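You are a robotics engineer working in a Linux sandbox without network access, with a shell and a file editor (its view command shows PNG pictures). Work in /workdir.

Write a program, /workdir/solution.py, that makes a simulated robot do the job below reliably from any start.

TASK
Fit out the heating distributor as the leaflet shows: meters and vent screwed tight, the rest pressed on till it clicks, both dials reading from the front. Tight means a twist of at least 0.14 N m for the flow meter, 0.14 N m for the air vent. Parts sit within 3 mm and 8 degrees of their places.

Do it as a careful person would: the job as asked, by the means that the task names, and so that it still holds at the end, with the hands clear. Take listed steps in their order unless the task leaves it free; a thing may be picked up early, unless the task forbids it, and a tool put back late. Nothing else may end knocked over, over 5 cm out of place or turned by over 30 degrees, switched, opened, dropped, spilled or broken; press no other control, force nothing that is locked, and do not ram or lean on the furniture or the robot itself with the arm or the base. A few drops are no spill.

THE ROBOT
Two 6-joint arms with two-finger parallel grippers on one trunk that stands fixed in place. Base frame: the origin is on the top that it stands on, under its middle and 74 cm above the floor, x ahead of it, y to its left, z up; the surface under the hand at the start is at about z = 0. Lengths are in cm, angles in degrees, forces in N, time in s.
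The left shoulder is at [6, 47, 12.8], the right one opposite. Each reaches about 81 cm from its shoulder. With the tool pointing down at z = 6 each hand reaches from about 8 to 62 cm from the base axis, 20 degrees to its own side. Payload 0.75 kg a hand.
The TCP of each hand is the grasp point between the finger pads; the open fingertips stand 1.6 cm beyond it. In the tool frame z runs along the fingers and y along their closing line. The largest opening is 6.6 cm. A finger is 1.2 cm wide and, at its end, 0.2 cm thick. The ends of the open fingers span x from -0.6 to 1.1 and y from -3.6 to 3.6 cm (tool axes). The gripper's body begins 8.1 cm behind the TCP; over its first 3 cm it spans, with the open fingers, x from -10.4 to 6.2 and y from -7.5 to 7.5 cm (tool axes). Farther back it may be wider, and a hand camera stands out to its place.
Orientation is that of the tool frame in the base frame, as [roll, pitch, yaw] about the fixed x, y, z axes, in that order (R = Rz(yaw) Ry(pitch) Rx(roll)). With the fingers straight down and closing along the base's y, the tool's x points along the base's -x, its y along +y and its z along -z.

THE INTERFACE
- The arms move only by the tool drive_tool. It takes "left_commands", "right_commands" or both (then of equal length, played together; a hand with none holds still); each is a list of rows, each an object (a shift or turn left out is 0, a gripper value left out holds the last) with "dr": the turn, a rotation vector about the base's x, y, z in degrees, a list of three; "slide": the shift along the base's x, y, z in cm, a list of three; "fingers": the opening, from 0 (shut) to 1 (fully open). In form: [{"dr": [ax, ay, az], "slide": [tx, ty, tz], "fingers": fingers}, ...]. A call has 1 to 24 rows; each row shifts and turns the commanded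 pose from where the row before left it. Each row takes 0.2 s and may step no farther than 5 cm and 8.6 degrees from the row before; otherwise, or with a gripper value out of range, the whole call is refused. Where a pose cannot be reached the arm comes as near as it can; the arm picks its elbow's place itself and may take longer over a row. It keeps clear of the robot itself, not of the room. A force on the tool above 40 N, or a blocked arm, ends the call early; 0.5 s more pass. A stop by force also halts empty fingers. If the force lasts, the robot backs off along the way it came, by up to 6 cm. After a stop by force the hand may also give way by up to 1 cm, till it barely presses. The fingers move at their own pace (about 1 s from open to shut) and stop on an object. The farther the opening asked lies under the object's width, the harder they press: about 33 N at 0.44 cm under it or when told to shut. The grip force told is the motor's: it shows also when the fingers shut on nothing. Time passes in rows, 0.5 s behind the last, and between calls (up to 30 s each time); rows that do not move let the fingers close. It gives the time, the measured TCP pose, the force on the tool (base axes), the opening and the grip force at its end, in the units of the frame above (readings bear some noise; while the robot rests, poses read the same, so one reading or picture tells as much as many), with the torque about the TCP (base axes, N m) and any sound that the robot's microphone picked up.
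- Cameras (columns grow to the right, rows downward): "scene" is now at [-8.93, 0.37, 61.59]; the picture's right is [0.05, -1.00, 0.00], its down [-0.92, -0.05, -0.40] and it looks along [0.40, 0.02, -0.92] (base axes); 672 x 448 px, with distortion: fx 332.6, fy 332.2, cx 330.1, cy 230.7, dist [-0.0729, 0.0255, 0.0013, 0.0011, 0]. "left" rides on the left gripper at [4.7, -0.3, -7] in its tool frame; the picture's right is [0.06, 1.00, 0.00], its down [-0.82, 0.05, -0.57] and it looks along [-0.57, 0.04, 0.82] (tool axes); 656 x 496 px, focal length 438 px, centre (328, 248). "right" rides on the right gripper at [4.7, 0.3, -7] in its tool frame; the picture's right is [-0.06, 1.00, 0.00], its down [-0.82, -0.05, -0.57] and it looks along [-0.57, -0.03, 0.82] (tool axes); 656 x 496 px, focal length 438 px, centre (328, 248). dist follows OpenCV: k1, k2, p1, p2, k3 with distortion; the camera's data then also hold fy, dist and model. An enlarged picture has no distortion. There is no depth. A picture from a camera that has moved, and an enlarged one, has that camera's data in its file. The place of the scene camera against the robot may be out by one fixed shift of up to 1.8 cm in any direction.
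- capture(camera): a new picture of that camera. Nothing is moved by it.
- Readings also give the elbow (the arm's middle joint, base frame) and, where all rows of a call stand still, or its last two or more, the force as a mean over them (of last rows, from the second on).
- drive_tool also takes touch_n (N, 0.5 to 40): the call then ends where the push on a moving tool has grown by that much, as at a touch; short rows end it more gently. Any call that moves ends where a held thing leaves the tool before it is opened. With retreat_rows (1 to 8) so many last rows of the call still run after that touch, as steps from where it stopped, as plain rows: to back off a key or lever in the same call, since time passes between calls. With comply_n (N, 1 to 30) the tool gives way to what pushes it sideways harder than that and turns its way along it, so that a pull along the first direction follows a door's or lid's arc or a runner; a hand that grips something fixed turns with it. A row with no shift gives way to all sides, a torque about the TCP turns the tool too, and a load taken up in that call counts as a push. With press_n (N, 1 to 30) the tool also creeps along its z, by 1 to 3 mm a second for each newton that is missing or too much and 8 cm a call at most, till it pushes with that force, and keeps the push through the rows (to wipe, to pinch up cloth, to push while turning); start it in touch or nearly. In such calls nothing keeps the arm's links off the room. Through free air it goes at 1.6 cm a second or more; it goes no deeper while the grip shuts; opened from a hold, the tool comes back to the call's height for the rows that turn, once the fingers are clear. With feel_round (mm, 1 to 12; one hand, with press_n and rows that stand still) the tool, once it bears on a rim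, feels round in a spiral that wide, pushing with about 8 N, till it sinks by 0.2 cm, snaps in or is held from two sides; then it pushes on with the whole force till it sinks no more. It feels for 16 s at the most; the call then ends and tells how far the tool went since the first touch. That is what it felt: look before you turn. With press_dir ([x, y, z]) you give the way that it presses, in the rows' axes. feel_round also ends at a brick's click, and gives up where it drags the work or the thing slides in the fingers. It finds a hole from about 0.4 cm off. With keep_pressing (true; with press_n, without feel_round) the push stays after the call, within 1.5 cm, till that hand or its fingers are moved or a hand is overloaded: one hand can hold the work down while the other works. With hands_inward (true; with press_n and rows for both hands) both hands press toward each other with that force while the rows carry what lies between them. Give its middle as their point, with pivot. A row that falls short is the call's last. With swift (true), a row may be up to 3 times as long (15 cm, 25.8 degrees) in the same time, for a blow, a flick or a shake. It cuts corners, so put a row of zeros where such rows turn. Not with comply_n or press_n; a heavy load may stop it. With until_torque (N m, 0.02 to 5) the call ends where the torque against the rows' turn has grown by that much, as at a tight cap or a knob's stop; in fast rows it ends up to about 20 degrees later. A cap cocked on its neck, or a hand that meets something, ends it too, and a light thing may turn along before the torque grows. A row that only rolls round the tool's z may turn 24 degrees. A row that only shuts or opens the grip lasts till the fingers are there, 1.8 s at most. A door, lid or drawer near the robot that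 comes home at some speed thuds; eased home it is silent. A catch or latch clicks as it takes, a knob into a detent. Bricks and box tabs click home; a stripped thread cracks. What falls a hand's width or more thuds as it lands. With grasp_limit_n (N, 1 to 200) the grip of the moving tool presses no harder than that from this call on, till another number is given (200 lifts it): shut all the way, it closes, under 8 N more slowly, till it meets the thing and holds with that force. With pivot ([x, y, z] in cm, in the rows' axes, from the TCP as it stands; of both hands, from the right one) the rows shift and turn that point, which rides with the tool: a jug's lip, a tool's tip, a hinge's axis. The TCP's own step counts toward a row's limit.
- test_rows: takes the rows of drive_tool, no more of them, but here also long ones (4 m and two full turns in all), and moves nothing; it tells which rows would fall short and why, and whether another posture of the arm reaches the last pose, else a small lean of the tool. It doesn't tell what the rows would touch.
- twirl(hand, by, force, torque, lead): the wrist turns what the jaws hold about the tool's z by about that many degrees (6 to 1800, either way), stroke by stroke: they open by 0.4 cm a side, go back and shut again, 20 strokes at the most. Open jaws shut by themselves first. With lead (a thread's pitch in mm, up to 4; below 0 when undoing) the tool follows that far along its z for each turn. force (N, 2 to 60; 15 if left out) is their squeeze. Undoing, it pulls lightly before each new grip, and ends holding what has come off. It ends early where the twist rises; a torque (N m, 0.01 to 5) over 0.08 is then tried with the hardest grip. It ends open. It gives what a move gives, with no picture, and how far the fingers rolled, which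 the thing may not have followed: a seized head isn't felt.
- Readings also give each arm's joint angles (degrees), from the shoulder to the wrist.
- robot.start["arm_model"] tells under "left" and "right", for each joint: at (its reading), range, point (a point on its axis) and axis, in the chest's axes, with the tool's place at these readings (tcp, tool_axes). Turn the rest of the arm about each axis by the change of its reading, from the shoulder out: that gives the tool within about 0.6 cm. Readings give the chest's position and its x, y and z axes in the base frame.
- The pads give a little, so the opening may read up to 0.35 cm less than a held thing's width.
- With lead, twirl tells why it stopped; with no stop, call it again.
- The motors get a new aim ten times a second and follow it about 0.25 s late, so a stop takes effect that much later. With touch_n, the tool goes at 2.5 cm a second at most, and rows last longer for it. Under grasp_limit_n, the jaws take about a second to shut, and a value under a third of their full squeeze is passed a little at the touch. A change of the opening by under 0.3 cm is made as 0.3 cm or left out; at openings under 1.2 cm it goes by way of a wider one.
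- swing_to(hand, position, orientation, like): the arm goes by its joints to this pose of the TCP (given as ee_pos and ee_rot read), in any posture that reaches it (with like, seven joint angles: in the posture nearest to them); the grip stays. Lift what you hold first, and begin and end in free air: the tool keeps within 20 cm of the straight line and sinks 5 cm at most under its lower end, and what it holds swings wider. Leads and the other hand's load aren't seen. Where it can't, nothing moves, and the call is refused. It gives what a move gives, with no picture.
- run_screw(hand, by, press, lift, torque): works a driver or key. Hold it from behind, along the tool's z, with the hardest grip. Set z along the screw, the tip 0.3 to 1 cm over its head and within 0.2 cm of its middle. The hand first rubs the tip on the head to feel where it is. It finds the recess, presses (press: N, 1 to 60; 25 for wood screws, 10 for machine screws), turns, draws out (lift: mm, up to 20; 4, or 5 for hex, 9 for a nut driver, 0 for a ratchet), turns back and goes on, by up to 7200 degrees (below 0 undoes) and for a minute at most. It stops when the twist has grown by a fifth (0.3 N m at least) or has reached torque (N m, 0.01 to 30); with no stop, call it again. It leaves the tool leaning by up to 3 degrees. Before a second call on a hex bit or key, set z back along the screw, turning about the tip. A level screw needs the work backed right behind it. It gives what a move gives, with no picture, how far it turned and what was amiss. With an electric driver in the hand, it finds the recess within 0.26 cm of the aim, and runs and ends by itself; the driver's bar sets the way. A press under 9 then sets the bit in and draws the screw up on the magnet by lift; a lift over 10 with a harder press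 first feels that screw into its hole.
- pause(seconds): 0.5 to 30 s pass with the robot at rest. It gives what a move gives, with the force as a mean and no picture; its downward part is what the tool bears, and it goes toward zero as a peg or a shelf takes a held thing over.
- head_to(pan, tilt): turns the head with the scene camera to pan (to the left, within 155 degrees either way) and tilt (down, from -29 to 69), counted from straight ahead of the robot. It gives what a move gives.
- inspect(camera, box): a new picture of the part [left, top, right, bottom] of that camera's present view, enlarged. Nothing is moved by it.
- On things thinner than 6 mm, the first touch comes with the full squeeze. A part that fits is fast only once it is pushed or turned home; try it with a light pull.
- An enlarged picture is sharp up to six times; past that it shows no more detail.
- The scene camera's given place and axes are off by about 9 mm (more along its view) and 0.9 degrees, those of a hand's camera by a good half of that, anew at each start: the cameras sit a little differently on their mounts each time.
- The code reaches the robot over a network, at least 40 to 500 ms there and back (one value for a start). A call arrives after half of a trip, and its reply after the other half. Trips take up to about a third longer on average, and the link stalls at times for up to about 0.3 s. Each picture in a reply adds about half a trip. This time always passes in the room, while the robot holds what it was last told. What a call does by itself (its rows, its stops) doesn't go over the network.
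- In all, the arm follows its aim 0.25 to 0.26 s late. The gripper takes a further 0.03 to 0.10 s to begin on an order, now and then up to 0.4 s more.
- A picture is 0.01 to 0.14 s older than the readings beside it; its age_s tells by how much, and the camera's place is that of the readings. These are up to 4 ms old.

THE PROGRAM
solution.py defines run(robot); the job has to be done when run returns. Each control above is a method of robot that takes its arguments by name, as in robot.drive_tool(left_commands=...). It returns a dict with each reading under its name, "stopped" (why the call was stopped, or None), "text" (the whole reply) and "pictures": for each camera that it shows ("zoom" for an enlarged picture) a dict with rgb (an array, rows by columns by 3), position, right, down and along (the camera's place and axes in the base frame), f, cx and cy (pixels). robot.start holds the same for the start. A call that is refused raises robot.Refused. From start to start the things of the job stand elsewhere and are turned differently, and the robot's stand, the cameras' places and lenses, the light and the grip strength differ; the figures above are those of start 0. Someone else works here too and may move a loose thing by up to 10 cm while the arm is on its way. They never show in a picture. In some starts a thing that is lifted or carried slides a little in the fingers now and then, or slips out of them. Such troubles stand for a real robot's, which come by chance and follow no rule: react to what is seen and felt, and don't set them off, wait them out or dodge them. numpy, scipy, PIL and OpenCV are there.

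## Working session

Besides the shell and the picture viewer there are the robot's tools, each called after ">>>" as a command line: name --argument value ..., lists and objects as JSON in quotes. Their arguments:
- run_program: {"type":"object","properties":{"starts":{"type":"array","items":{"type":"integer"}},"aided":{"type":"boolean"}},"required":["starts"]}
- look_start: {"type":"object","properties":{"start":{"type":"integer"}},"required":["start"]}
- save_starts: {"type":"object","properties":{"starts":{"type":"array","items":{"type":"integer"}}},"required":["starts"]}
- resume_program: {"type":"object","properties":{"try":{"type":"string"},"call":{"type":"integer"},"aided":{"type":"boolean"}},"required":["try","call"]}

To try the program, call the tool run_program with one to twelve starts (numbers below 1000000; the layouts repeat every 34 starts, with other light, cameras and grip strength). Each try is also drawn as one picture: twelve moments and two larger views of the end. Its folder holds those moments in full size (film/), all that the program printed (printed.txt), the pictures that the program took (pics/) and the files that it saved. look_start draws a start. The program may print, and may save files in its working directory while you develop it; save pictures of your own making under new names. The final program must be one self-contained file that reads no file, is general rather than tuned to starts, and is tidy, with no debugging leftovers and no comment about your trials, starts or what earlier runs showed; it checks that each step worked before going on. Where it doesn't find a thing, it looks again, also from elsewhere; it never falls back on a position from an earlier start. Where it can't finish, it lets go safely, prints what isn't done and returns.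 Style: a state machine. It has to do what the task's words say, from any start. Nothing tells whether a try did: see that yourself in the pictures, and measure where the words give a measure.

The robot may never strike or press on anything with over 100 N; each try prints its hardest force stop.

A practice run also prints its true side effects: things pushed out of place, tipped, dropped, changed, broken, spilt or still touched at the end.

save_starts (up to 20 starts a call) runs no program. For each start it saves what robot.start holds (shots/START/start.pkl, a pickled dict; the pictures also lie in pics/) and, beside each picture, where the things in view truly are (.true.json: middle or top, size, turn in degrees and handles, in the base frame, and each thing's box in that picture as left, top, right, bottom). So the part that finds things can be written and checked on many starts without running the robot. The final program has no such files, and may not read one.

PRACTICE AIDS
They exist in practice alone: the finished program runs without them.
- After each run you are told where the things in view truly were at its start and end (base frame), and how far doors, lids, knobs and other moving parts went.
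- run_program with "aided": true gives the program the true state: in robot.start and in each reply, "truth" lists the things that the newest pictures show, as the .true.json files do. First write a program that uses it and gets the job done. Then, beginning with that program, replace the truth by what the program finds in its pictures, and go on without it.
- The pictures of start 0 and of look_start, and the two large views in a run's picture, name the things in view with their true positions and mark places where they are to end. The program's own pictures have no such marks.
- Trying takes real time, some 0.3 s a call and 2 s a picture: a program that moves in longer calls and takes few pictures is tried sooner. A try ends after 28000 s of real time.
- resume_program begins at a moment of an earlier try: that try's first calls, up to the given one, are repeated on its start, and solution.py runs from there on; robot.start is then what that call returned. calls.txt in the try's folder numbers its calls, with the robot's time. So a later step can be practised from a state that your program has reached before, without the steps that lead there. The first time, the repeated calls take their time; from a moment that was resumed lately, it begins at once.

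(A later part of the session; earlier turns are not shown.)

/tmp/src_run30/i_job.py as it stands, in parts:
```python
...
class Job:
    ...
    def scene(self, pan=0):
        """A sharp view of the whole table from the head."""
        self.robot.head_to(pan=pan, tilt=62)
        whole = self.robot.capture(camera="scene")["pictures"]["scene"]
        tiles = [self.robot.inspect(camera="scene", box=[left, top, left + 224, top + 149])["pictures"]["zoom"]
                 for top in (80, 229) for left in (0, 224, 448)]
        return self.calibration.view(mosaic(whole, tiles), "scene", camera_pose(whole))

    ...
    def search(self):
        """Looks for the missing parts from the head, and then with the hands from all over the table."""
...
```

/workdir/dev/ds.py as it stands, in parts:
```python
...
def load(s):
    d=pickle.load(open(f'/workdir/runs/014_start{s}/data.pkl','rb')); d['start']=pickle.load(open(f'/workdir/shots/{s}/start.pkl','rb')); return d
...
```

```bash
cd /workdir && cat src/g_world*
```

```text
# ----------------------------------------------------------------- the world

# How far a part may be from where it is thought to be, as shifts and turns.
ROUGHLY, NEARLY = [0.6, 0.6, 0.2, 6, 6, 6], [0.2, 0.2, 0.12, 3, 3, 3]
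SEATED, COCKED = [0.15, 0.15, 0.3, 4, 4, 4], [0.3, 0.3, 0.8, 10, 10, 4]


@dataclass(eq=False)
class Part:
    kind: Kind
    pose: np.ndarray        # in the base frame; on a seat, in the distributor's frame
    trust: float = 0.0
    seat: int = None
    home: bool = False
    turned: float = 0.0     # how far it has been screwed in
    refused: tuple = ()     # the seats where it didn't click, once for each time
    balked: bool = False    # whether it still sits in the last of them
    tugs: int = 0           # how often it has stuck there when it was to be lifted
    first_x: float = 0.0    # how far ahead it lay when it was first seen


def rise_of(part):
    """How far a seated part is over home."""
    return part.pose[2, 3] - part.kind.seats[part.seat][2]


def sits(part):
    """Whether a part is on its seat, if only cocked, rather than beside it or tipped over."""
    kind = part.kind
    aside = length((place(part.pose, kind.solid.middle) - kind.seats[part.seat])[:2])
    upright = angle(part.pose[:3, 2], Z) < (35 if kind.tread else 14)
    return aside < 0.8 and upright and rise_of(part) < kind.mouth + (0.9 if kind in HOOPS else 0.1)


def tidied(kind, frame):
    """A part's pose with y level. Hoops are the same either way up, and what nearly stands, stands."""
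    axis = frame[:3, 2] * (-1 if kind in HOOPS and frame[2, 2] < 0 else 1)
    tilt = angle(axis, Z)
    tilt = 0 if tilt < 3 else 180 if tilt > 177 else tilt
    return pose(place(frame, kind.solid.middle)) @ about(2, bearing(axis)) @ about(1, tilt) @ pose(-kind.solid.middle)


class World:
    """Where things are, as far as the cameras have told."""

    def __init__(self, calibration):
        self.calibration = calibration
        self.parts = []
        self.gone = []          # parts that weren't found again
        self.blanks = []        # kinds and places where a near look found nothing
        self.shunned = []       # tool poses at which something went wrong
        self.barred = []        # tool poses on the way to which the arm met something
        self.leaflet = self.distributor = self.bench = self.ground = None

    def find_sites(self, view):
        """Finds the bench and the distributor in a scene view, and tells whether both are there."""
        balance(view, pose((32, 0, 0)), [])
        bench, bench_score = find_site(view, BENCH_MARKS, np.arange(-30, 31, 1.5))
        balance(view, bench, [])
        distributor, score = find_site(view, DISTRIBUTOR_MARKS, np.arange(0, 360, 3))
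        if bench_score < 0.08 or score < 0.4:
            return False
        self.calibration.set_site(BENCH, bench, 2)
        self.calibration.set_site(DISTRIBUTOR, distributor, 2)
        found = self.learn_sites(view)
        self.find_leaflet(view)
        return found

    def learn_sites(self, view):
        """Fits the distributor and the bench in a view, and tells whether both were recognised."""
        fits = [self.calibration.see(view, DISTRIBUTOR),
                self.calibration.see(view, BENCH, [Body(DISTRIBUTOR, self.calibration.site(DISTRIBUTOR))])]
        self.distributor, self.bench = self.calibration.site(DISTRIBUTOR), self.calibration.site(BENCH)
        self.ground = Terrain([Body(block, self.bench) for block in BENCH.blocks])
        return all(fits)

    def find_leaflet(self, view):
        guess, _ = find_site(view, LEAFLET_MARKS, [bearing(self.bench[:3, 0])])
        prior = certainty([0.4, 0.4, 0.01, 0.05, 0.05, 0.1])
        self.leaflet = view.locate(LEAFLET_EDGES, guess, prior, self.occluders()).pose

    def seat(self, kind, index):
        return self.distributor @ pose(kind.seats[index])

    def seat_at(self, kind, frame):
        """The seat on whose axis a part at this pose is, and how far over home; else None and no end."""
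        offsets = place(inverse(self.distributor), frame[:3, 3]) - kind.seats
        index = int(length(offsets[:, :2]).argmin())
        return (index, offsets[index, 2]) if length(offsets[index, :2]) < 0.8 else (None, np.inf)

    def pose_of(self, part):
        return part.pose if part.seat is None else self.distributor @ part.pose

    def middle_of(self, part):
        return place(self.pose_of(part), part.kind.solid.middle)

    def grasp_frame(self, part):
        """The pose to grasp a part at: square on its seat, or else no lower than on the ground."""
        if part.seat is not None:
            return self.seat(part.kind, part.seat) @ pose(Z * np.clip(rise_of(part), 0, part.kind.entry))
        holes = place(self.bench, np.reshape(part.kind.holes, (-1, 3)))
        if np.any(length(holes - part.pose[:3, 3]) < 0.9):
            return part.pose
        sunk = -self.ground.headroom(place(part.pose, part.kind.solid.skin(0.5)), -0.4)
        return shifted(part.pose, Z * np.clip(sunk, 0, 0.25))

    def loose(self, kind):
        return [part for part in self.parts if part.kind is kind and part.seat is None]

    def seated(self, kind, index):
        return next((part for part in self.parts if part.kind is kind and part.seat == index), None)

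    def is_home(self, kind, index):
        return any(part.home for part in self.parts if part.kind is kind and part.seat == index)

    def is_ready(self, kind, index):
        return kind not in RESTS_ON or self.is_home(RESTS_ON[kind], index)

    def is_astray(self, part):
        """Whether a part sits where it has just failed to click, or on one that has come loose."""
        sits = part.seat is not None and not part.home
        return sits and (part.balked or not self.is_ready(part.kind, part.seat))

    def mismatch(self, part, index):
        """How unlikely a loose part is to click in a seat.

        The heads look alike, but each clicks on one valve only. They are tried in the order in which they lay.
        """
        if part.kind is not ACTUATOR:
            return 0
        before = sum(other.first_x > part.first_x for other in self.loose(ACTUATOR))
        turn_of_seat = sum(not self.seated(ACTUATOR, other) for other in range(index))
        return 30 * abs(before - turn_of_seat) + 120 * part.refused.count(index)

    def urgency(self, part):
        """A part that lies near the seats gets harder to reach as they fill."""
        seats = place(self.distributor, part.kind.seats)
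        return 8 * ramp(length((seats - self.middle_of(part))[:, :2]).min(), 14, 10)

    def neighbours(self, part, reach):
        """The loose parts round this one, the nearest first."""
        apart = {other: length(self.middle_of(other) - self.middle_of(part))
                 for other in self.parts if other.seat is None and other is not part}
        return sorted((other for other in apart if apart[other] < reach), key=apart.get)

    def bodies_of(self, parts, but=()):
        return [Body(part.kind.solid, self.pose_of(part)) for part in parts if part not in but]

    def fixtures(self):
        return [Body(DISTRIBUTOR, self.distributor), *(Body(block, self.distributor) for block in DISTRIBUTOR_FEET),
                *(Body(block, np.eye(4)) for block in STANDS)]

    def bodies(self, but=()):
        """Everything that stands on the bench and the table."""
        return [*self.fixtures(), Body(LEAFLET, self.leaflet), *self.bodies_of(self.parts, but)]

    def terrain(self, but=()):
        return Terrain([*self.fixtures(), Body(POST, np.eye(4)), *(Body(step, self.leaflet) for step in LEAFLET_STEPS),
                        *(Body(block, self.bench) for block in BENCH.blocks), *self.bodies_of(self.parts, but)])

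    def occluders(self, but=()):
        return [Body(DISTRIBUTOR, self.distributor), *(Body(block, self.bench) for block in BENCH.blocks),
                *self.bodies_of(self.parts, but)]

    def prepare(self, view):
        """Balances a view's colours and learns where the distributor is now, if that shows."""
        balance(view, self.bench, self.bodies())
        self.calibration.loosen(DISTRIBUTOR, 0.12)
        fit = self.calibration.see(view, DISTRIBUTOR, self.bodies_of(self.parts))
        if fit:
            self.distributor = self.calibration.site(DISTRIBUTOR) if view.source[0] == "scene" else fit.pose
        return fit

    def track(self, view, part, frame, spread, axes=np.eye(3), pivot=None):
        """Fits a part near a pose. It may have shifted along the axes and turned about the pivot, or its middle."""
        others, solid = self.occluders([part]), part.kind.solid
        pivot = place(frame, solid.middle) if pivot is None else pivot
        fit = view.locate(solid, frame, certainty(spread, axes, pivot - frame[:3, 3]), others)
        return judged(view, part.kind, fit, others, in_front=True)

    def spot(self, view, part, spread, afresh=False):
        """Looks for a part near its place and takes over what is seen; `afresh`, however it may be turned."""
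        frame = self.pose_of(part)
        found = [self.track(view, part, frame, spread)]
        if afresh and part.seat is None:
            fresh = sight(view, part.kind, self.middle_of(part), self.bench, self.ground, self.bodies([part]))
            if fresh:
                fresh = self.track(view, part, fresh.pose, NEARLY)
                found.append(fresh._replace(evidence=0.85 * fresh.evidence))
        elif afresh and not (recognisable(found[0]) and found[0].support > 0.6):
            tilts = [np.eye(4), *(pose(0.5 * Z) @ about(2, way) @ about(1, 22) for way in range(0, 360, 72))]
            found += [self.track(view, part, frame @ tilt, COCKED) for tilt in tilts]
        best = max(filter(recognisable, found), key=merit, default=None)
        if best:
            part.pose, part.trust = inverse(self.distributor) @ best.pose, quality(best) + 0.3
            if part.seat is None or not sits(part):
                part.pose, part.seat, part.balked = tidied(part.kind, best.pose), None, False
        return best is not None

    def spot_held(self, view, part, tool, grasp, slack):
        """The pose of a part in the fingers, or None. It may have slid by about `slack` cm, or swung."""
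        def seen(spread, swing=0, slide=0):
            frame = tool @ pose(Z) @ about(1, swing) @ pose(-Z) @ inverse(grasp) @ pose(Z * slide)
            return self.track(view, part, frame, [spread, 0.04, spread, 1, min(18 * spread, 9), 1],
                              tool[:3, :3], place(tool, Z))

        def likeness(sighting):
            return sighting.support + 0.2 * (sighting.agreement + sighting.share)

        def is_plain(sighting):
            return recognisable(sighting) or sighting.support > 0.55 and sighting.share > 0.2

        best = seen(slack)
        if best.support < 0.68:
            others = [seen(0.7, swing=swing) for swing in (0, 14, -14, 30, -30)]
            others += [seen(0.7, slide=slide) for slide in (1.6, -1.6, -3.2) if abs(slide) < part.kind.height - 3]
            if not any(map(is_plain, (best, *others))):
                others = [seen(1.0, swing=swing) for swing in range(45, 316, 18)]
            other = max(others, key=likeness)
            best = other if likeness(other) > likeness(best) + 0.05 else best
        return best.pose if is_plain(best) else None

    def forget(self, part):
        self.parts.remove(part)
        self.gone.append(part)
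        self.blanks.append((part.kind, self.middle_of(part)))

    def is_gone(self, view, part):
        """Whether the part's place shows clearly, and without it."""
        fit = Fit(self.pose_of(part), 1.0, 0, None)
        sighting = judged(view, part.kind, fit, self.occluders([part]), in_front=True)
        return sighting.share > 0.6 and sighting.agreement < 0.35

    def missing(self, kind):
        return len(kind.seats) - sum(part.kind is kind for part in self.parts)

    def check_neighbours(self, view, part):
        """Brings the loose parts round this one up to date, and notices ones that were hidden."""
        for other in self.neighbours(part, 12):
            if not self.spot(view, other, ROUGHLY) and self.is_gone(view, other):
                self.forget(other)
        self.fill_in(view)

    def admit(self, part):
        """Takes in a part that has been seen, unless near looks have shown that place to be empty."""
        middle = self.middle_of(part)
        part.trust -= 0.3 * sum(kind is part.kind and length(point - middle) < 1.5 for kind, point in self.blanks)
        if part.trust > 1.15:
            self.parts.append(part)
            former = next((old for old in reversed(self.gone) if old.kind is part.kind), None)
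            part.first_x, part.refused = (former.first_x, former.refused) if former else (middle[0], ())
            part.balked = part.seat in part.refused
            self.gone = [old for old in self.gone if old is not former]

    def check_seats(self, view):
        """Notices parts that have fallen into seats, or that were given up there too soon."""
        for kind, index in {(part.kind, index) for part in self.gone for index in range(len(part.kind.seats))}:
            if self.missing(kind) > 0 and self.is_ready(kind, index) and not self.seated(kind, index):
                sighting = self.track(view, Part(kind, None), self.seat(kind, index) @ pose(0.3 * Z), SEATED)
                if believable(sighting) and sighting.agreement > 0.6:
                    self.admit(Part(kind, inverse(self.distributor) @ sighting.pose, quality(sighting) + 0.2, index))

    def fill_in(self, view):
        """Looks for the parts that are missing, leaving the known ones as they are."""
        self.check_seats(view)
        for found in find_parts(view, [kind for kind in KINDS if self.missing(kind) > 0],
                                self.bench, self.ground, self.bodies()):
            if self.missing(found.kind) > 0 and not self.twin_of(found):
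                self.admit(Part(found.kind, tidied(found.kind, found.pose), quality(found)))

    def twin_of(self, sighting):
        middle = place(sighting.pose, sighting.kind.solid.middle)
        return next((part for part in self.loose(sighting.kind) if length(self.middle_of(part) - middle) < 2), None)

    def survey(self, view):
        """Brings all the loose parts up to date with a view of the whole table."""
        loose, fresh = [part for part in self.parts if part.seat is None], []
        self.check_seats(view)
        for found in find_parts(view, KINDS, self.bench, self.ground, self.bodies(loose)):
            twin = self.twin_of(found)
            if twin in loose:
                loose.remove(twin)
                if twin.trust < quality(found) + 0.1 or not self.spot(view, twin, NEARLY):
                    twin.pose, twin.trust = tidied(found.kind, found.pose), quality(found)
            else:
                fresh.append(Part(found.kind, tidied(found.kind, found.pose), quality(found)))
        for part in loose:
            if self.is_gone(view, part):
                self.parts.remove(part)
                self.gone.append(part)
        for part in fresh:
            self.admit(part)
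        for kind in KINDS:
            for part in sorted(self.loose(kind), key=lambda part: part.trust)[:max(-self.missing(kind), 0)]:
                self.parts.remove(part)
```

```bash
cd /workdir && head -c 29000 src/i_job*
```

```text
# ------------------------------------------------------------------- the job

PARKED = {hand: pose((26, SHOULDER[hand][1], 26)) @ POINTING_DOWN for hand in HANDS}
FIRM_GRIP, LIGHT_GRIP = 200, 7      # N
SCREW_GRIP = 26                     # N; this grip slips at a twist that is tight but safe
TIGHT = 0.23                        # N m as read: the 0.14 asked for, and the wrist's own friction
LEAD, THREAD = 0.15 / 360, 1080     # cm for each degree, and degrees until a thread is home
PECKS = [(0, 0, 0)] * 3 + [0.09 * about(2, spin)[:3, 0] for spin in (0, 180, 90, 270)]
MOST_SETBACKS = 20                  # for one seat, since a part of its kind last went home
# Where each hand looks when a part is missing: a point on its own side, and the spin and the lean of the hand.
TOUR = (((46, 44), 0, 0), ((47, 26), 0, 0), ((43, 7), 0, 0), ((24, 8), 0, 0), ((10, 22), 0, 0), ((28, 30), 0, 0),
        ((30, 52), 0, 0), ((47, 44), 160, 0), ((49, 24), 160, -12), ((48, 9), 160, -22), ((30, 30), 160, 0))


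class Job:
    """The state machine. Each state is a method that returns the next one."""

    def __init__(self, robot):
        self.robot = robot
        self.calibration = Calibration(robot.start)
        self.world = World(self.calibration)
        self.arms = {hand: Arm(robot, hand, self.calibration) for hand in HANDS}
        self.arm = self.arms["left"]        # the one at work; the other is parked
        self.task = None                    # the kind and the seat that are being worked on
        self.plan = self.part = self.stance = None
        self.grasp = None                   # the tool's pose in the frame of the part that it holds
        self.stroke = None                  # the grasp and the run of spins that a part is turned with
        self.setbacks = Counter()
        self.searched = set()               # the kinds that the whole table has been searched for

    def run(self):
        state = self.get_bearings
        while state:
            try:
                self.heed_pops()
                state = state()
            except (Mishap, self.robot.Refused, ValueError, IndexError) as mishap:
                state = self.after(state, mishap)

    def after(self, state, mishap):
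        print(f"{state.__name__}: {mishap}")
        self.setbacks[self.task] += 1
        if self.setbacks[self.task] > MOST_SETBACKS + 4:
            return self.report if state == self.finish else self.finish
        if self.stance and self.stance.tool is not None:
            self.world.shunned.append(self.stance.tool)
            if isinstance(mishap, Overload) and state in (self.approach, self.carry):
                self.world.barred.append(self.stance.tool)
        if self.task is None:
            return self.get_bearings
        return self.come_away if isinstance(mishap, Missed) else self.recover

    def heed_pops(self):
        """What has popped off under the hand is no longer home."""
        clipped = [part for part in self.world.parts if part.home and part.kind not in THREADED]
        if self.arm.clicks < 0 and clipped:
            min(clipped, key=lambda part: length((self.world.pose_of(part) - self.arm.tool)[:2, 3])).home = False
        self.arm.clicks = max(self.arm.clicks, 0)

    # ---- means

    def travel(self, goal, opening=None):
        """Takes the hand and what it holds over everything else to a pose."""
        points = [body_points(), finger_points(max(self.arm.opening, opening or 0))[::2]]
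        if self.grasp is not None:
            points.append(place(inverse(self.grasp), self.part.kind.solid.skin(1.0)))
        terrain = self.world.terrain([self.part] if self.grasp is not None else [])
        self.arm.follow(way(self.arm.hand, self.arm.joints, goal, np.vstack(points), terrain), opening)

    def park(self):
        if self.arm.miss(PARKED[self.arm.hand]) > 4:
            self.travel(PARKED[self.arm.hand])

    def use(self, hand):
        if hand != self.arm.hand:
            self.park()
            self.arm = self.arms[hand]

    def look(self):
        view = self.arm.look()
        self.follow_part()
        self.world.prepare(view)
        return view

    def scene(self, pan=0):
        """A sharp view of the whole table from the head."""
        self.robot.head_to(pan=pan, tilt=62)
        whole = self.robot.capture(camera="scene")["pictures"]["scene"]
        tiles = [self.robot.inspect(camera="scene", box=[left, top, left + 224, top + 149])["pictures"]["zoom"]
                 for top in (80, 229) for left in (0, 224, 448)]
        return self.calibration.view(mosaic(whole, tiles), "scene", camera_pose(whole))

    def survey(self):
        """Takes stock of the whole table from the head."""
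        self.park()
        view = self.scene()
        if not self.world.prepare(view):
            self.calibration.loosen(DISTRIBUTOR, 2)
            self.world.prepare(view)
        self.world.survey(view)

    def is_holding(self):
        return self.grasp is not None and self.arm.opening > 0.35

    def check_hold(self, view, slack):
        """Sees how the part lies in the fingers, and tells whether that shows. It may have slid by `slack` cm."""
        arm, part = self.arm, self.part
        if not self.is_holding():
            raise Mishap(f"the {part.kind.name} isn't between the fingers")
        frame = self.world.spot_held(view, part, arm.tool, self.grasp, slack)
        if frame is not None:
            self.grasp = squared_up(inverse(frame) @ arm.tool)
            self.follow_part()
        return frame is not None

    def follow_part(self):
        if self.grasp is not None and self.part.seat is None:
            self.part.pose = self.arm.tool @ inverse(self.grasp)

    def close_on(self, goal, frame, force):
        """Takes hold of the part, whose pose is `frame`, with the tool at the goal."""
        arm, kind = self.arm, self.part.kind
        if arm.miss(goal) > 1:
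            arm.glide(backed_off(goal, 0.9))
            arm.glide(goal, pace=0.4)
        arm.settle(goal, 0.6, 1)
        if arm.miss(goal) > 0.6:
            raise Mishap("something is in the fingers' way")
        arm.settle(goal, 0.13)
        tool = arm.tool
        arm.fingers(0, grasp_limit_n=force)
        if not 2 * (kind.neck or kind.radius) - 0.45 < arm.opening < 2 * kind.radius + 0.15:
            raise Missed(f"the fingers didn't close on the {kind.name}")
        self.grasp = squared_up(inverse(frame) @ tool)
        if self.part.seat is None:
            self.grasp[1, 3] = 0

    def draw_off(self, goal, frame):
        """Lifts the part from its seat, with a grip too light to pull what is under it along if that will do."""
        arm, part = self.arm, self.part
        self.close_on(goal, frame, LIGHT_GRIP * (1 + part.tugs))
        part.seat, part.tugs = None, part.tugs + 1
        arm.glide(shifted(arm.tool, (part.kind.mouth + 0.4) * Z), pace=0.15, free=False)
        self.check_hold(self.look(), 0.5)
        if self.world.seat_at(part.kind, part.pose)[1] < part.kind.mouth:
            raise Mishap(f"the {part.kind.name} sticks on its seat")
        part.balked, part.tugs, self.grasp[1, 3] = False, 0, 0
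        arm.fingers(0, grasp_limit_n=FIRM_GRIP)

    def let_go(self, seat=None):
        """Opens the hand, backs off and looks."""
        arm, part = self.arm, self.part
        frame, part.seat = arm.tool @ inverse(self.grasp), seat
        part.pose = tidied(part.kind, frame) if seat is None else inverse(self.world.distributor) @ frame
        if seat is not None:
            part.pose[2, 3] -= min(rise_of(part), 0)
        self.grasp = None
        arm.fingers(self.stance.opening)
        arm.glide(backed_off(arm.tool, 1.5), backed_off(arm.tool, STAND_OFF))
        return self.look()

    def back_off(self):
        """Opens the empty hand and draws it back from the part."""
        if self.part in self.world.parts:
            self.arm.fingers(max(self.arm.opening, 2 * self.part.kind.radius + 0.8))
            self.arm.glide(backed_off(self.arm.tool, 5), pace=0.5)

    def over_seat(self, rise):
        """The tool's pose with the held part square over its seat, spun as the stance has it."""
        seat = self.plan.seat
        spin = bearing(seat[:3, :3].T @ self.stance.tool[:3, 1]) - 90
        return seat @ pose(Z * rise) @ about(2, spin) @ self.grasp

    def offset(self):
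        """Where the held part is, as seen from its seat."""
        return (inverse(self.plan.seat) @ self.arm.tool @ inverse(self.grasp))[:3, 3]

    def bear_down(self, goal, forces, enough):
        """Pushes on the part over its seat, harder and harder, until that is enough."""
        for force in forces:
            if not enough():
                with suppress(Overload):
                    self.arm.push(goal, -force * Z, place(self.plan.seat, self.part.kind.grip.height * Z))

    def check_seated(self, view):
        """Looks at a part that was let go on its seat, and tells whether it may still be about."""
        seen = self.world.spot(view, self.part, SEATED, afresh=True)
        self.setbacks[self.task] += self.part.seat is None
        return seen or not self.world.is_gone(view, self.part)

    def come_to(self, tool):
        """Hovers over the seated part and looks at it. Gives the view if the part is in its seat."""
        self.travel(backed_off(tool, STAND_OFF - 2), self.stance.opening)
        view = self.look()
        return view if self.check_seated(view) and self.part.seat is not None else None

    def sweep(self, frame, grasp, start, end, lead=0.0, **options):
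        """Spins the hand about a part's axis."""
        spins = line(start, end, 7.4)[1:]
        self.arm.follow([joints_toward(self.arm.hand, frame @ pose(Z * lead * (spin - start)) @ about(2, spin) @ grasp)
                         for spin in spins], **options)

    def misturn(self, view):
        """By how much the seated dial has to be turned to read from the front, or None."""
        frame = faced(view, self.part.kind, self.world.pose_of(self.part))
        return None if frame is None else wrap(bearing(self.plan.seat[:3, 0]) - bearing(frame[:3, 0]))

    def open_tasks(self):
        """The seats that are to be filled next: those of the first kind in the leaflet that has any left."""
        world = self.world
        tasks = [(kind, index) for kind in KINDS for index in range(len(kind.seats))
                 if world.is_ready(kind, index) and not world.is_home(kind, index)
                 and self.setbacks[kind, index] <= MOST_SETBACKS]
        return [task for task in tasks if task[0] is tasks[0][0]]

    def next_task(self, tasks, stray):
        """For a stray part the seat that it was tried in least; else one begun, or the farthest from the supply."""
        world = self.world
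        if stray:
            return min((task for task in tasks if task[0] is stray.kind), default=(stray.kind, stray.seat),
                       key=lambda task: (stray.refused.count(task[1]), world.seated(*task) not in (None, stray)))
        begun = [task for task in tasks if world.seated(*task)] or [task for task in tasks if task == self.task]
        if begun:
            return begun[0]
        supply = SHOULDER["left" if sum(part.pose[1, 3] for part in world.loose(tasks[0][0])) > 0 else "right"]
        return max(tasks, key=lambda task: length(world.seat(*task)[:3, 3] - supply))

    # ---- states

    def get_bearings(self):
        """Finds the furniture and the parts, and learns the errors of cameras and joints."""
        world = self.world
        for hand, arm in self.arms.items():
            self.calibration.see_fingers(self.robot.start["pictures"][hand], hand)
            arm.follow([joints_for(hand, PARKED[hand])])
        for pan in (0, 12, -12):
            scene = self.scene(pan)
            if world.find_sites(scene):
                break
        else:
            print("The distributor can't be found.")
            return self.report
        world.survey(scene)
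        for hand, side in zip(HANDS, (1, -1)):
            self.use(hand)
            middle = world.distributor[:3, 3] + 8 * Z
            for shift, distance, spin, lean in (((0, 5), 25, 0, 10), ((0, 7), 20, 45, 0), ((-2, 3), 20, -40, 20)):
                self.travel(looking_at(hand, middle + (shift[0], side * shift[1], 0), distance, spin, lean))
                world.learn_sites(self.arm.look())
            self.travel(looking_at(hand, (30, side * 32, 1), 32))
            world.learn_sites(self.arm.look())
        scene.camera = self.calibration.camera(*scene.source)
        world.learn_sites(scene)
        world.find_leaflet(scene)
        world.parts.clear()
        world.survey(scene)
        return self.choose

    def choose(self):
        """Takes up the next seat in the leaflet's order, and the part that is easiest to bring there."""
        world = self.world
        for arm in self.arms.values():
            arm.clicks = 0
        if self.task and world.is_home(*self.task):
            for index in range(len(self.task[0].seats)):
                self.setbacks[self.task[0], index] = 0
        tasks, stray = self.open_tasks(), next(filter(world.is_astray, world.parts), None)
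        if not tasks and not stray:
            return self.finish
        self.task = kind, index = self.next_task(tasks, stray)
        seated = world.seated(kind, index)
        parts = [stray or seated] if stray or seated else world.loose(kind)
        if not parts or not (stray or seated) and world.missing(kind) > 0 and kind not in self.searched:
            return self.search
        fetch = bool(stray or not seated)
        self.plan = Plan(world, kind, index, fetch, aside=fetch and seated not in (None, stray))
        stances = {part: self.plan.best_pick(part, self.arms) for part in parts}
        self.part = min(parts, key=lambda part: min(stances[part].cost, 99) - part.trust - world.urgency(part)
                        + world.mismatch(part, index))
        self.stance = stances[self.part]
        if np.isinf(self.stance.cost):
            return self.make_room
        if fetch:
            return self.approach
        return self.turn if kind in TURNED else self.press_on_top

    def search(self):
        """Looks for the missing parts from the head, and then with the hands from all over the table."""
        world, kind = self.world, self.task[0]
        self.survey()
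        sides = list(zip(HANDS, (1, -1)))[::1 if kind in (METER, *HOOPS) else -1]
        for (hand, side), ((x, y), spin, lean) in itertools.product(sides, TOUR):
            if world.missing(kind) <= 0:
                return self.choose
            self.use(hand)
            self.travel(looking_at(hand, (x, side * y, 1), 30, side * spin, lean), FULL_OPENING)
            world.fill_in(self.look())
        self.searched.add(kind)
        if not world.loose(kind):
            world.blanks.clear()
            self.setbacks[self.task] += 5
        return self.choose

    def make_room(self):
        """Looks closely at a part that the hands can't get at, and takes up a loose one that lies in the way."""
        world, part = self.world, self.part
        self.setbacks[self.task] += 2
        middle = world.middle_of(part)
        self.use(min(HANDS, key=lambda hand: length(middle - SHOULDER[hand])))
        self.travel(looking_at(self.arm.hand, middle, 24, 50 * np.sin(self.setbacks[self.task])), FULL_OPENING)
        view = self.look()
        if not world.spot(view, part, ROUGHLY, afresh=True):
            return self.lost
        world.check_neighbours(view, part)
        if np.isinf(self.plan.best_pick(part, self.arms).cost):
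            for other in world.neighbours(part, 9):
                plan = Plan(world, other.kind, 0, fetch=True, aside=True)
                stance = plan.best_pick(other, self.arms)
                if np.isfinite(stance.cost):
                    self.plan, self.part, self.stance = plan, other, stance
                    return self.approach
        return self.choose

    def approach(self):
        """Hovers over the part and looks at it from near by."""
        for inertia in (0.4, 1.5, 4, 8):
            self.use(self.stance.hand)
            self.travel(backed_off(self.stance.tool, STAND_OFF), self.stance.opening)
            view = self.look()
            if not self.world.spot(view, self.part, ROUGHLY, afresh=True):
                self.world.shunned.append(self.stance.tool)
                return self.lost
            self.world.check_neighbours(view, self.part)
            self.stance = self.plan.best_pick(self.part, self.arms, inertia)
            if np.isinf(self.stance.cost):
                break
            if self.stance.hand == self.arm.hand and self.arm.miss(backed_off(self.stance.tool, STAND_OFF)) < 2:
                return self.pick
        raise Mishap(f"no way to take hold of this {self.part.kind.name}")

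    def lost(self):
        """Gives up a part that isn't where it was thought to be, and looks for it near by and from the head."""
        world, kind = self.world, self.part.kind
        world.forget(self.part)
        self.part = None
        self.setbacks[self.task] += 0.7
        world.fill_in(self.look())
        if world.missing(kind) > 0:
            self.survey()
        return self.choose

    def pick(self):
        """Takes hold of the part and lifts it. One that slides far in the fingers is set down again."""
        arm, world, part = self.arm, self.world, self.part
        before = world.grasp_frame(part)
        arm.glide(backed_off(self.stance.tool, STAND_OFF - 1), backed_off(self.stance.tool, 3),
                  opening=self.stance.opening)
        if not world.spot(self.look(), part, NEARLY):
            raise Mishap(f"the {part.kind.name} isn't where it was")
        frame, grip = world.grasp_frame(part), part.kind.grip.height * Z
        change = pose(place(frame, grip), turn_between(before[:3, 2], frame[:3, 2])) @ pose(-place(before, grip))
        was_loose, lift = part.seat is None, max(3, part.kind.entry - 1)
        if was_loose:
            self.close_on(change @ self.stance.tool, frame, FIRM_GRIP)
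        else:
            self.draw_off(change @ self.stance.tool, frame)
        arm.glide(shifted(arm.tool, lift * Z), pace=0.5)
        view, expected = self.look(), world.middle_of(part)
        self.check_hold(view, 0.2)
        slid = expected[2] - world.middle_of(part)[2]
        if was_loose and slid > 1.5:
            self.stance = self.stance._replace(tool=shifted(arm.tool, min(slid - lift, 0) * Z))
            return self.set_down
        return self.carry

    def carry(self):
        """Brings the held part over its seat, or over a place on the table to take it anew from."""
        kind, seen = self.part.kind, True
        allowed = self.task in self.open_tasks() and not self.plan.aside
        for attempt in range(4):
            stance, is_seat = self.plan.best_drop(self.part, self.arm, self.grasp, allowed)
            if np.isinf(stance.cost):
                break
            self.stance, over = stance, shifted(stance.tool, Z * (kind.entry + 1.5 if is_seat else 2.5))
            if attempt and self.arm.miss(over) < 1.5:
                if is_seat and not seen and self.setbacks[self.task] < 3:
                    break
                return self.perch if is_seat else self.set_down
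            self.travel(over)
            seen = self.check_hold(self.look(), 0.35)
        return self.put_away

    def put_away(self):
        """Brings a part that can't go on as it is held over some bare place."""
        self.setbacks[self.task] += 1
        self.stance = self.plan.any_drop(self.part, self.arm, self.grasp)
        self.travel(shifted(self.stance.tool, 2.5 * Z))
        return self.set_down

    def set_down(self):
        goal = self.stance.tool
        self.arm.glide(shifted(goal, 0.6 * Z))
        self.arm.settle(shifted(goal, 0.5 * Z), 0.2, 2)
        self.arm.glide(shifted(goal, -0.2 * Z), pace=0.2, free=False)
        self.setbacks[self.task] += 0.6
        return self.choose if self.world.spot(self.let_go(), self.part, ROUGHLY, afresh=True) else self.lost

    def perch(self):
        """Lowers the held part into its seat, lifting it and aiming again if it lands on the rim."""
        arm, kind = self.arm, self.part.kind
        if self.offset()[2] > kind.entry:
            arm.settle(self.over_seat(kind.entry + 0.6), 0.25, upright=0.4)
        for aside in PECKS:
            arm.glide(shifted(self.over_seat(kind.mouth + 0.45), aside))
            self.check_hold(self.look(), 0.15)
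            if arm.clicks < 0:
                raise Mishap(f"something has popped off under the {kind.name}")
            arm.settle(shifted(self.over_seat(kind.mouth + 0.3), aside), 0.08, upright=0.35)
            with suppress(Overload):
                arm.glide(shifted(self.over_seat(kind.mouth - 0.65), aside), pace=0.2, free=False)
                if self.offset()[2] < kind.mouth - (0.05 if kind.tread else 0.2):
                    arm.glide(self.over_seat(kind.perch - 0.55), pace=0.2, free=False)
                    self.bear_down(self.over_seat(kind.perch - 0.3), (2, 4, 7, 11) if kind.tread else (2, 4),
                                   lambda: self.offset()[2] < kind.perch)
            if self.offset()[2] < kind.perch:
                self.check_hold(self.look(), 0.15)
                if self.offset()[2] < kind.perch + 0.15 or arm.clicked:
                    break
        else:
            raise Mishap(f"the {kind.name} doesn't go into its seat")
        if arm.clicked and kind.tread or self.plan.finishing[arm.hand][nearest_lean(self.grasp)] < self.plan.regrasp:
            return self.press
        return self.choose if self.check_seated(self.let_go(self.plan.index)) else self.lost

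    def press(self):
        """Pushes the held part straight down until it clicks, as hard as the grip allows."""
        arm = self.arm
        self.bear_down(self.over_seat(0.05), (6, 11, 16, 19), lambda: arm.clicked or self.offset()[2] < -0.25)
        if self.offset()[2] > self.part.kind.mouth:
            raise Mishap(f"the {self.part.kind.name} has come out of its seat")
        return self.pressed(self.let_go(self.plan.index))

    def press_on_top(self):
        """Pushes a part that rests in its seat home with the fingertips."""
        part, kind = self.part, self.part.kind
        self.use(self.stance.hand)
        arm = self.arm
        if not self.come_to(shifted(on_top(kind, self.plan.seat, self.stance.tool), rise_of(part) * Z)):
            return self.lost if part.seat is not None else self.choose
        goal = on_top(kind, self.plan.seat, self.stance.tool)
        rise = max(rise_of(part), 0) + kind.radius * np.sin(np.radians(angle(part.pose[:3, 2], Z)))
        over = shifted(goal, max(rise + 0.5, kind.mouth + 0.4 - kind.tread[1]) * Z)
        for _ in range(3):
            arm.glide(shifted(over, 0.5 * Z), opening=2 * kind.tread[0])
            arm.settle(over, 0.12, upright=0.4)
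            arm.glide(shifted(goal, -0.2 * Z), pace=0.2, free=False)
            if arm.tool[2, 3] - goal[2, 3] < rise + 0.55:
                break
        self.bear_down(goal, range(12, 33 if part.seat in part.refused else 25, 4), lambda: arm.clicked)
        part.home = arm.clicked
        if not part.home:
            part.balked, part.refused = kind is ACTUATOR or part.seat in part.refused, (*part.refused, part.seat)
            self.world.shunned.append(self.stance.tool)
        arm.glide(shifted(arm.tool, Z), backed_off(goal, STAND_OFF), pace=0.5)
        arm.fingers(self.stance.opening)
        part.pose = pose(kind.seats[part.seat])
        return self.pressed(self.look())

    def pressed(self, view):
        """A part is home if it has clicked and isn't seen to stand proud."""
        part, seen = self.part, self.check_seated(view)
        part.home = self.arm.clicked and part.seat is not None and rise_of(part) < 0.45
        if not part.home:
            self.setbacks[self.task] += 1.5
        return self.choose if seen or part.home else self.lost

    def turn(self):
        """Prepares to turn a part that rests in its seat."""
        hand, grasp, spins, opening = self.plan.best_stroke(self.part)
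        self.use(hand)
        self.stroke = grasp, spins
        self.stance = Stance(0, hand, self.world.grasp_frame(self.part) @ about(2, spins[0]) @ grasp, opening)
        return self.screw if self.part.kind in THREADED else self.face

    def screw(self):
        """Screws the part in stroke by stroke, until the fingers slip on it at a tight twist."""
        arm, part, (grasp, spins) = self.arm, self.part, self.stroke
        if not self.come_to(self.stance.tool):
            return self.lost if part.seat is not None else self.choose
        rise, tight = np.clip(rise_of(part), 0, part.kind.perch), 0
        while tight < 2:
            if part.turned > 2.5 * THREAD:
                part.turned = 0
                raise Mishap(f"the {part.kind.name} doesn't get tight")
            frame, spin = self.plan.seat @ pose(Z * rise), spins[0]
            self.close_on(frame @ about(2, spin) @ grasp, frame, SCREW_GRIP + 6 * (part.turned > 1.4 * THREAD))
            held = about(2, -spin) @ inverse(frame) @ arm.tool
            while spin > spins[-1] and tight < 2:
                step = min(20 if tight else 30 if part.turned > THREAD - 130 else 80, spin - spins[-1])
                self.sweep(self.plan.seat @ pose(Z * (rise - 0.1)), held, spin, spin - step, LEAD, free=False)
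                spin, rise, part.turned = spin - step, max(rise - LEAD * step, 0), part.turned + step
                tight = tight + 1 if arm.torque[2] > TIGHT else 0
                if length(self.offset()[:2]) > 0.28:
                    break
            if tight < 2:
                self.grasp = None
                arm.fingers(self.stance.opening)
                self.sweep(self.plan.seat @ pose(Z * rise), grasp, spin, spins[0])
                self.look()
        self.check_seated(self.let_go(part.seat))
        part.home = part.seat is not None and rise_of(part) < (0.45 if part.turned > 0.7 * THREAD else 0.3)
        if not part.home:
            raise Mishap(f"the {part.kind.name} is tight but not home")
        return self.choose

    def face(self):
        """Turns a dial in its socket until it reads from the front, and keeps hold of it."""
        arm, part, (grasp, spins) = self.arm, self.part, self.stroke
        middle, half = spins.mean(), np.ptp(spins) / 2
        spin = middle
        for _ in range(6):
            view = self.come_to(self.world.grasp_frame(part) @ about(2, spin) @ grasp)
            if not view:
                return self.lost if part.seat is not None else self.choose
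            wrong = self.misturn(view)
            if wrong is None:
                spin = middle + half * (0.6 if spin <= middle else -0.6)
                continue
            step = np.clip(wrong, -2 * half, 2 * half)
            start = np.clip(middle - step / 2, middle - half, middle + half)
            frame = self.world.grasp_frame(part)
            self.sweep(frame, backed_off(grasp, STAND_OFF - 2), spin, start)
            self.close_on(frame @ about(2, start) @ grasp, frame, FIRM_GRIP)
            held, spin = about(2, -start) @ inverse(frame) @ arm.tool, start + step
            self.sweep(frame, held, start, spin, free=False)
            part.pose = inverse(self.world.distributor) @ arm.tool @ inverse(self.grasp)
            wrong = self.misturn(self.look())
            if wrong is not None and abs(wrong) < 12:
                self.stance = self.stance._replace(tool=frame @ about(2, wrong) @ inverse(frame) @ arm.tool)
                return self.press
            self.let_go(part.seat)
        part.balked = True
        raise Mishap(f"the {part.kind.name} can't be turned to the front")

    def recover(self):
        """Gets the hand clear after a mishap, and takes stock."""
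        arm, part = self.arm, self.part
        if not self.is_holding():
            dropped, self.grasp = self.grasp is not None and part.seat is None, None
            self.back_off()
            if dropped:
                return self.lost
            if self.setbacks[self.task] > 4:
                self.survey()
            return self.choose
        self.check_hold(self.look(), 0.5)
        frame = arm.tool @ inverse(self.grasp)
        seat, rise = self.world.seat_at(part.kind, frame)
        if rise < (part.kind.mouth if part.balked else part.kind.perch + 0.15):
            view = self.let_go(seat)
            return self.pressed(view) if part.kind.tread else self.choose
        part.pose, part.seat, part.balked = frame, None, False
        arm.glide(shifted(arm.tool, Z * max(1, part.kind.entry + 1 - rise)), pace=0.5)
        self.check_hold(self.look(), 0.5)
        return self.carry if self.setbacks[self.task] % 4 < 3 else self.put_away

    def come_away(self):
        """Backs off from a part th
```

```bash
cd /workdir && tail -c +29001 src/i_job*; grep -n "POST\|STANDS" src/*; wc src/*
```

```text
at the fingers have missed, and looks whether it is there."""
        self.back_off()
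        return self.choose if self.world.spot(self.look(), self.part, ROUGHLY, afresh=True) else self.lost

    def finish(self):
        """Sets down what is still held and takes both hands clear."""
        if self.is_holding():
            if self.part.seat is None:
                self.put_away()
                self.arm.glide(self.stance.tool, pace=0.2, free=False)
            self.let_go(self.part.seat)
        self.park()
        return self.report

    def report(self):
        undone = [f"{kind.name} {index + 1}" for kind in KINDS for index in range(len(kind.seats))
                  if not self.world.is_home(kind, index)]
        print("Not done: " + ", ".join(undone) if undone else "The distributor is fitted out.")


def run(robot):
    Job(robot).run()
src/b_models.py:23:POST = box((-14, 2.5), (-2.5, 2.5), (0, 70))
src/b_models.py:24:STANDS = [box((-20, 5.5), (-5.5, 5.5), (0, 3))]
src/b_models.py:26:    STANDS += [Block([(x, _y + y, z) for x, y in ((16.2, 6), (10, 12), (-20, 12), (16.2, -6), (10, -12), (-20, -12))
src/g_world.py:151:                *(Body(block, np.eye(4)) for block in STANDS)]
src/g_world.py:158:        return Terrain([*self.fixtures(), Body(POST, np.eye(4)), *(Body(step, self.leaflet) for step in LEAFLET_STEPS),
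   285   1453  11127 src/a_geometry.py
   208   1586  12372 src/b_models.py
   200   1341  11171 src/c_vision.py
   191   1171   9731 src/d_kinematics.py
   141    813   6997 src/e_arm.py
   275   1871  14975 src/f_finding.py
   297   1776  15403 src/g_world.py
   296   2000  16251 src/h_planning.py
   589   3170  29861 src/i_job.py
  2482  15181 127888 total
```

```bash
cd /workdir && sed -n 1,75p src/b_models.py; grep -h "^SET_DOWN" runs/02[89]_*/log.txt runs/030_*/log.txt | python3 -c "
import sys,re,collections
C=collections.Counter()
for l in sys.stdin:
    m=re.search(r\"\('(.*?)'.*at \[\s*(\S+)\s+(\S+)\",l)
    if m: C[(m[1][:8],round(float(m[2])/3)*3,round(float(m[3])/3)*3)]+=1
for k,v in sorted(C.items()): print(k,v)
"; python3 - <<'E'
import json,glob
for f in sorted(glob.glob('/workdir/shots/*/pics/*scene.true.json'),key=lambda f:int(f.split('/')[3]))[:17]:
    d=json.load(open(f)); d=d if isinstance(d,list) else d.get('things',d)
    print(f.split('/')[3],[(t['name'][:8],t['centre'][:2],t['yaw']) for t in d if 'distrib' in t['name'] or 'bench' in t['name'] or 'board' in t['name']])
E
```

```text
# -------------------------------------------------------------------- models

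FULL_OPENING, FINGERTIP = 6.6, 1.55
FINGER_CORNERS = np.array([(-0.1, 0, 1.55), (0.8, 0, 1.55), (-0.1, 0.15, 1.55), (0.8, 0.15, 1.55),
                           (-2.2, 0.45, -4.7), (1.9, 0.45, -4.7), (-2.2, 0.9, -4.7), (1.9, 3.6, -4.7)])
KNUCKLE_CORNERS = np.array([(2.15, 0.4, -4.1), (2.15, 3.5, -4.1), (2.75, 0.45, -4.6), (2.75, 4.0, -4.6),
                            (2.75, 0.45, -8.1), (2.75, 4.2, -8.1), (1.2, 0.45, -8.1), (1.2, 4.2, -8.1),
                            (1.2, 0.4, -4.1), (1.2, 3.5, -4.1)])
FINGER_BLOCKS = {side: [Block(corners * [1, side, 1]) for corners in (FINGER_CORNERS, KNUCKLE_CORNERS)]
                 for side in (1, -1)}
OPEN_FINGER_EDGES = Wire([(np.multiply(a, [1, side, 1]), np.multiply(b, [1, side, 1]))
                          for side in (1, -1) for a, b in [((0.77, 3.263, 1.538), (-0.07, 3.263, 1.538)),
                                                           ((-0.128, 3.27, 1.447), (-1.51, 3.596, -3.0)),
                                                           ((0.972, 3.237, 1.428), (1.896, 5.059, -3.0))]], 0.06)


HAND_BLOCKS = [box((-3.2, 3.2), (-7.5, 7.5), (-12, -8.1)),      # the rails that the fingers run on
               box((-10.4, 0), (-3.2, 3.2), (-14, -8.1)),       # a bracket
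               box((2.8, 7.0), (-2.8, 2.8), (-11, -5.8)),       # the camera
               box((-3.5, 3.5), (-3.5, 3.5), (-23, -12))]       # the wrist

# The robot's stands: the post of the head and the two arms' bases.
POST = box((-14, 2.5), (-2.5, 2.5), (0, 70))
STANDS = [box((-20, 5.5), (-5.5, 5.5), (0, 3))]
for _y in (47, -47):
    STANDS += [Block([(x, _y + y, z) for x, y in ((16.2, 6), (10, 12), (-20, 12), (16.2, -6), (10, -12), (-20, -12))
                      for z in (0, 2.5)]), box((-20, 13), (_y - 7.5, _y + 7.5), (0, 16))]


def finger_bodies(tool, opening):
    return [Body(block, tool @ pose(Y * side * opening / 2)) for side in (1, -1) for block in FINGER_BLOCKS[side]]


# The distributor's frame: x along the bars away from the dials, y toward the red bar, z from the table.
BAR_Y, BAR_Z, PORT_TOP, VALVE_SHOULDER, SOCKET_TOP = 3.6, 5.8, 9.08, 8.08, 9.8
CIRCUIT_X, VENT_X, SOCKET_X = (-7.1, -1.6, 3.9, 9.4), 14.8, -12.8


def painted(paint, *corners):
    return [(radius, height, paint) for radius, height in corners]


def drum(paint, radius, low, high):
    return painted(paint, (0, low), (radius, low), (radius, high), (0, high))


def distributor_solid():
    pieces, rough = [], []
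    for y, colour in ((BAR_Y, "red"), (-BAR_Y, "blue")):
        bar = (0, y, BAR_Z)
        pieces.append((bar, X, [(1.7, -14.48, "brass"), (1.7, -11.48, colour), (1.7, -10.8, "brass"),
                                (1.7, 16.33, "brass"), (0, 16.33, "brass")]))
        pieces += [(bar, X, drum("grey", 1.87, x - 0.68, x + 0.68)) for x in (-9.79, 12.1)]
        pieces.append(((SOCKET_X, y, 0), Z, painted(colour, (1.1, BAR_Z), (1.1, SOCKET_TOP), (0.58, SOCKET_TOP),
                                                    (0.43, SOCKET_TOP - 0.12), (0, SOCKET_TOP - 0.12))))
        rough.append((bar, X, drum("grey", 2.1, -16.4, -14.55)))
    port = painted("brass", (1.59, BAR_Z), (1.59, PORT_TOP), (0.84, PORT_TOP), (0.69, PORT_TOP - 0.15),
                   (0, PORT_TOP - 0.15))
    valve = painted("brass", (1.48, BAR_Z), (1.48, VALVE_SHOULDER), (1.0, VALVE_SHOULDER), (1.0, 9.12),
                    (0.85, 9.28), (0, 9.28))
    pieces += [((x, BAR_Y, 0), Z, port) for x in (*CIRCUIT_X, VENT_X)]
    pieces += [((x, -BAR_Y, 0), Z, valve) for x in CIRCUIT_X]
    return Lathe(pieces, rough, spacing=0.25)


DISTRIBUTOR = distributor_solid()
DISTRIBUTOR_FEET = [box((-11, 13.3), (-5, 5), (0, 4.5)),
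                    *(box((x - 1.1, x + 1.1), (-7.3, 7.3), (0, 1.5)) for x in (-9.79, 12.1))]
DISTRIBUTOR_MARKS = ([((x, y, BAR_Z + 0.8), "brass", 1) for x in np.arange(-8, 16.5, 2) for y in (BAR_Y, -BAR_Y)]
                     + [((SOCKET_X, BAR_Y, 9), "red", 5), ((SOCKET_X, -BAR_Y, 9), "blue", 5)])

# The bench is the board with its rails and racks. Its frame lies on the table under the
# board's middle, with x toward the leaflet.
BOARD_TOP, BOARD_HALF = 1.2, np.array([14.8, 43.05])
RACK_X, RAIL_Y, RAIL_TOP = 9.47, 42.68, 1.9
('actuator', 12, -9) 7
('actuator', 12, 0) 7
('actuator', 21, -21) 4
('actuator', 21, -9) 7
('actuator', 21, 9) 3
('actuator', 24, -21) 7
('actuator', 24, 27) 1
('actuator', 27, -33) 4
('actuator', 27, 3) 1
('actuator', 30, -36) 7
('adaptor ', 12, 0) 34
('adaptor ', 12, 9) 10
('adaptor ', 21, 0) 5
('blue dia', 12, -9) 1
('blue dia', 12, 0) 8
('blue dia', 15, -9) 1
('flow met', 9, 9) 1
('flow met', 12, 0) 3
('flow met', 12, 9) 6
('flow met', 21, 0) 1
('flow met', 24, 21) 1
('flow met', 36, 30) 1
('flow met', 36, 33) 3
('lock col', 12, 0) 46
('lock col', 21, 0) 8
('lock col', 33, 33) 3
('red dial', 12, 0) 26
('red dial', 15, -9) 2
0 [('heating ', [30.1, 6.0], -91.0)]
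1 [('heating ', [31.5, 5.6], -90.0)]
2 [('heating ', [31.5, -4.4], -90.0)]
3 [('heating ', [31.5, -5.4], -90.0)]
4 [('heating ', [32.3, 5.9], 139.0)]
5 [('heating ', [30.9, 5.9], -91.0)]
6 [('heating ', [38.8, -5.7], 99.0)]
7 [('heating ', [33.2, -6.0], -14.0)]
8 [('heating ', [31.5, -4.4], -90.0)]
9 [('heating ', [31.5, -4.4], -90.0)]
10 [('heating ', [31.5, -4.4], -90.0)]
11 [('heating ', [31.5, -4.4], -90.0)]
12 [('heating ', [36.1, -3.5], -91.0)]
13 [('heating ', [31.5, -4.4], -90.0)]
14 [('heating ', [31.5, -4.4], -90.0)]
15 [('heating ', [31.5, -4.4], -90.0)]
16 [('heating ', [31.5, -4.4], -90.0)]
```

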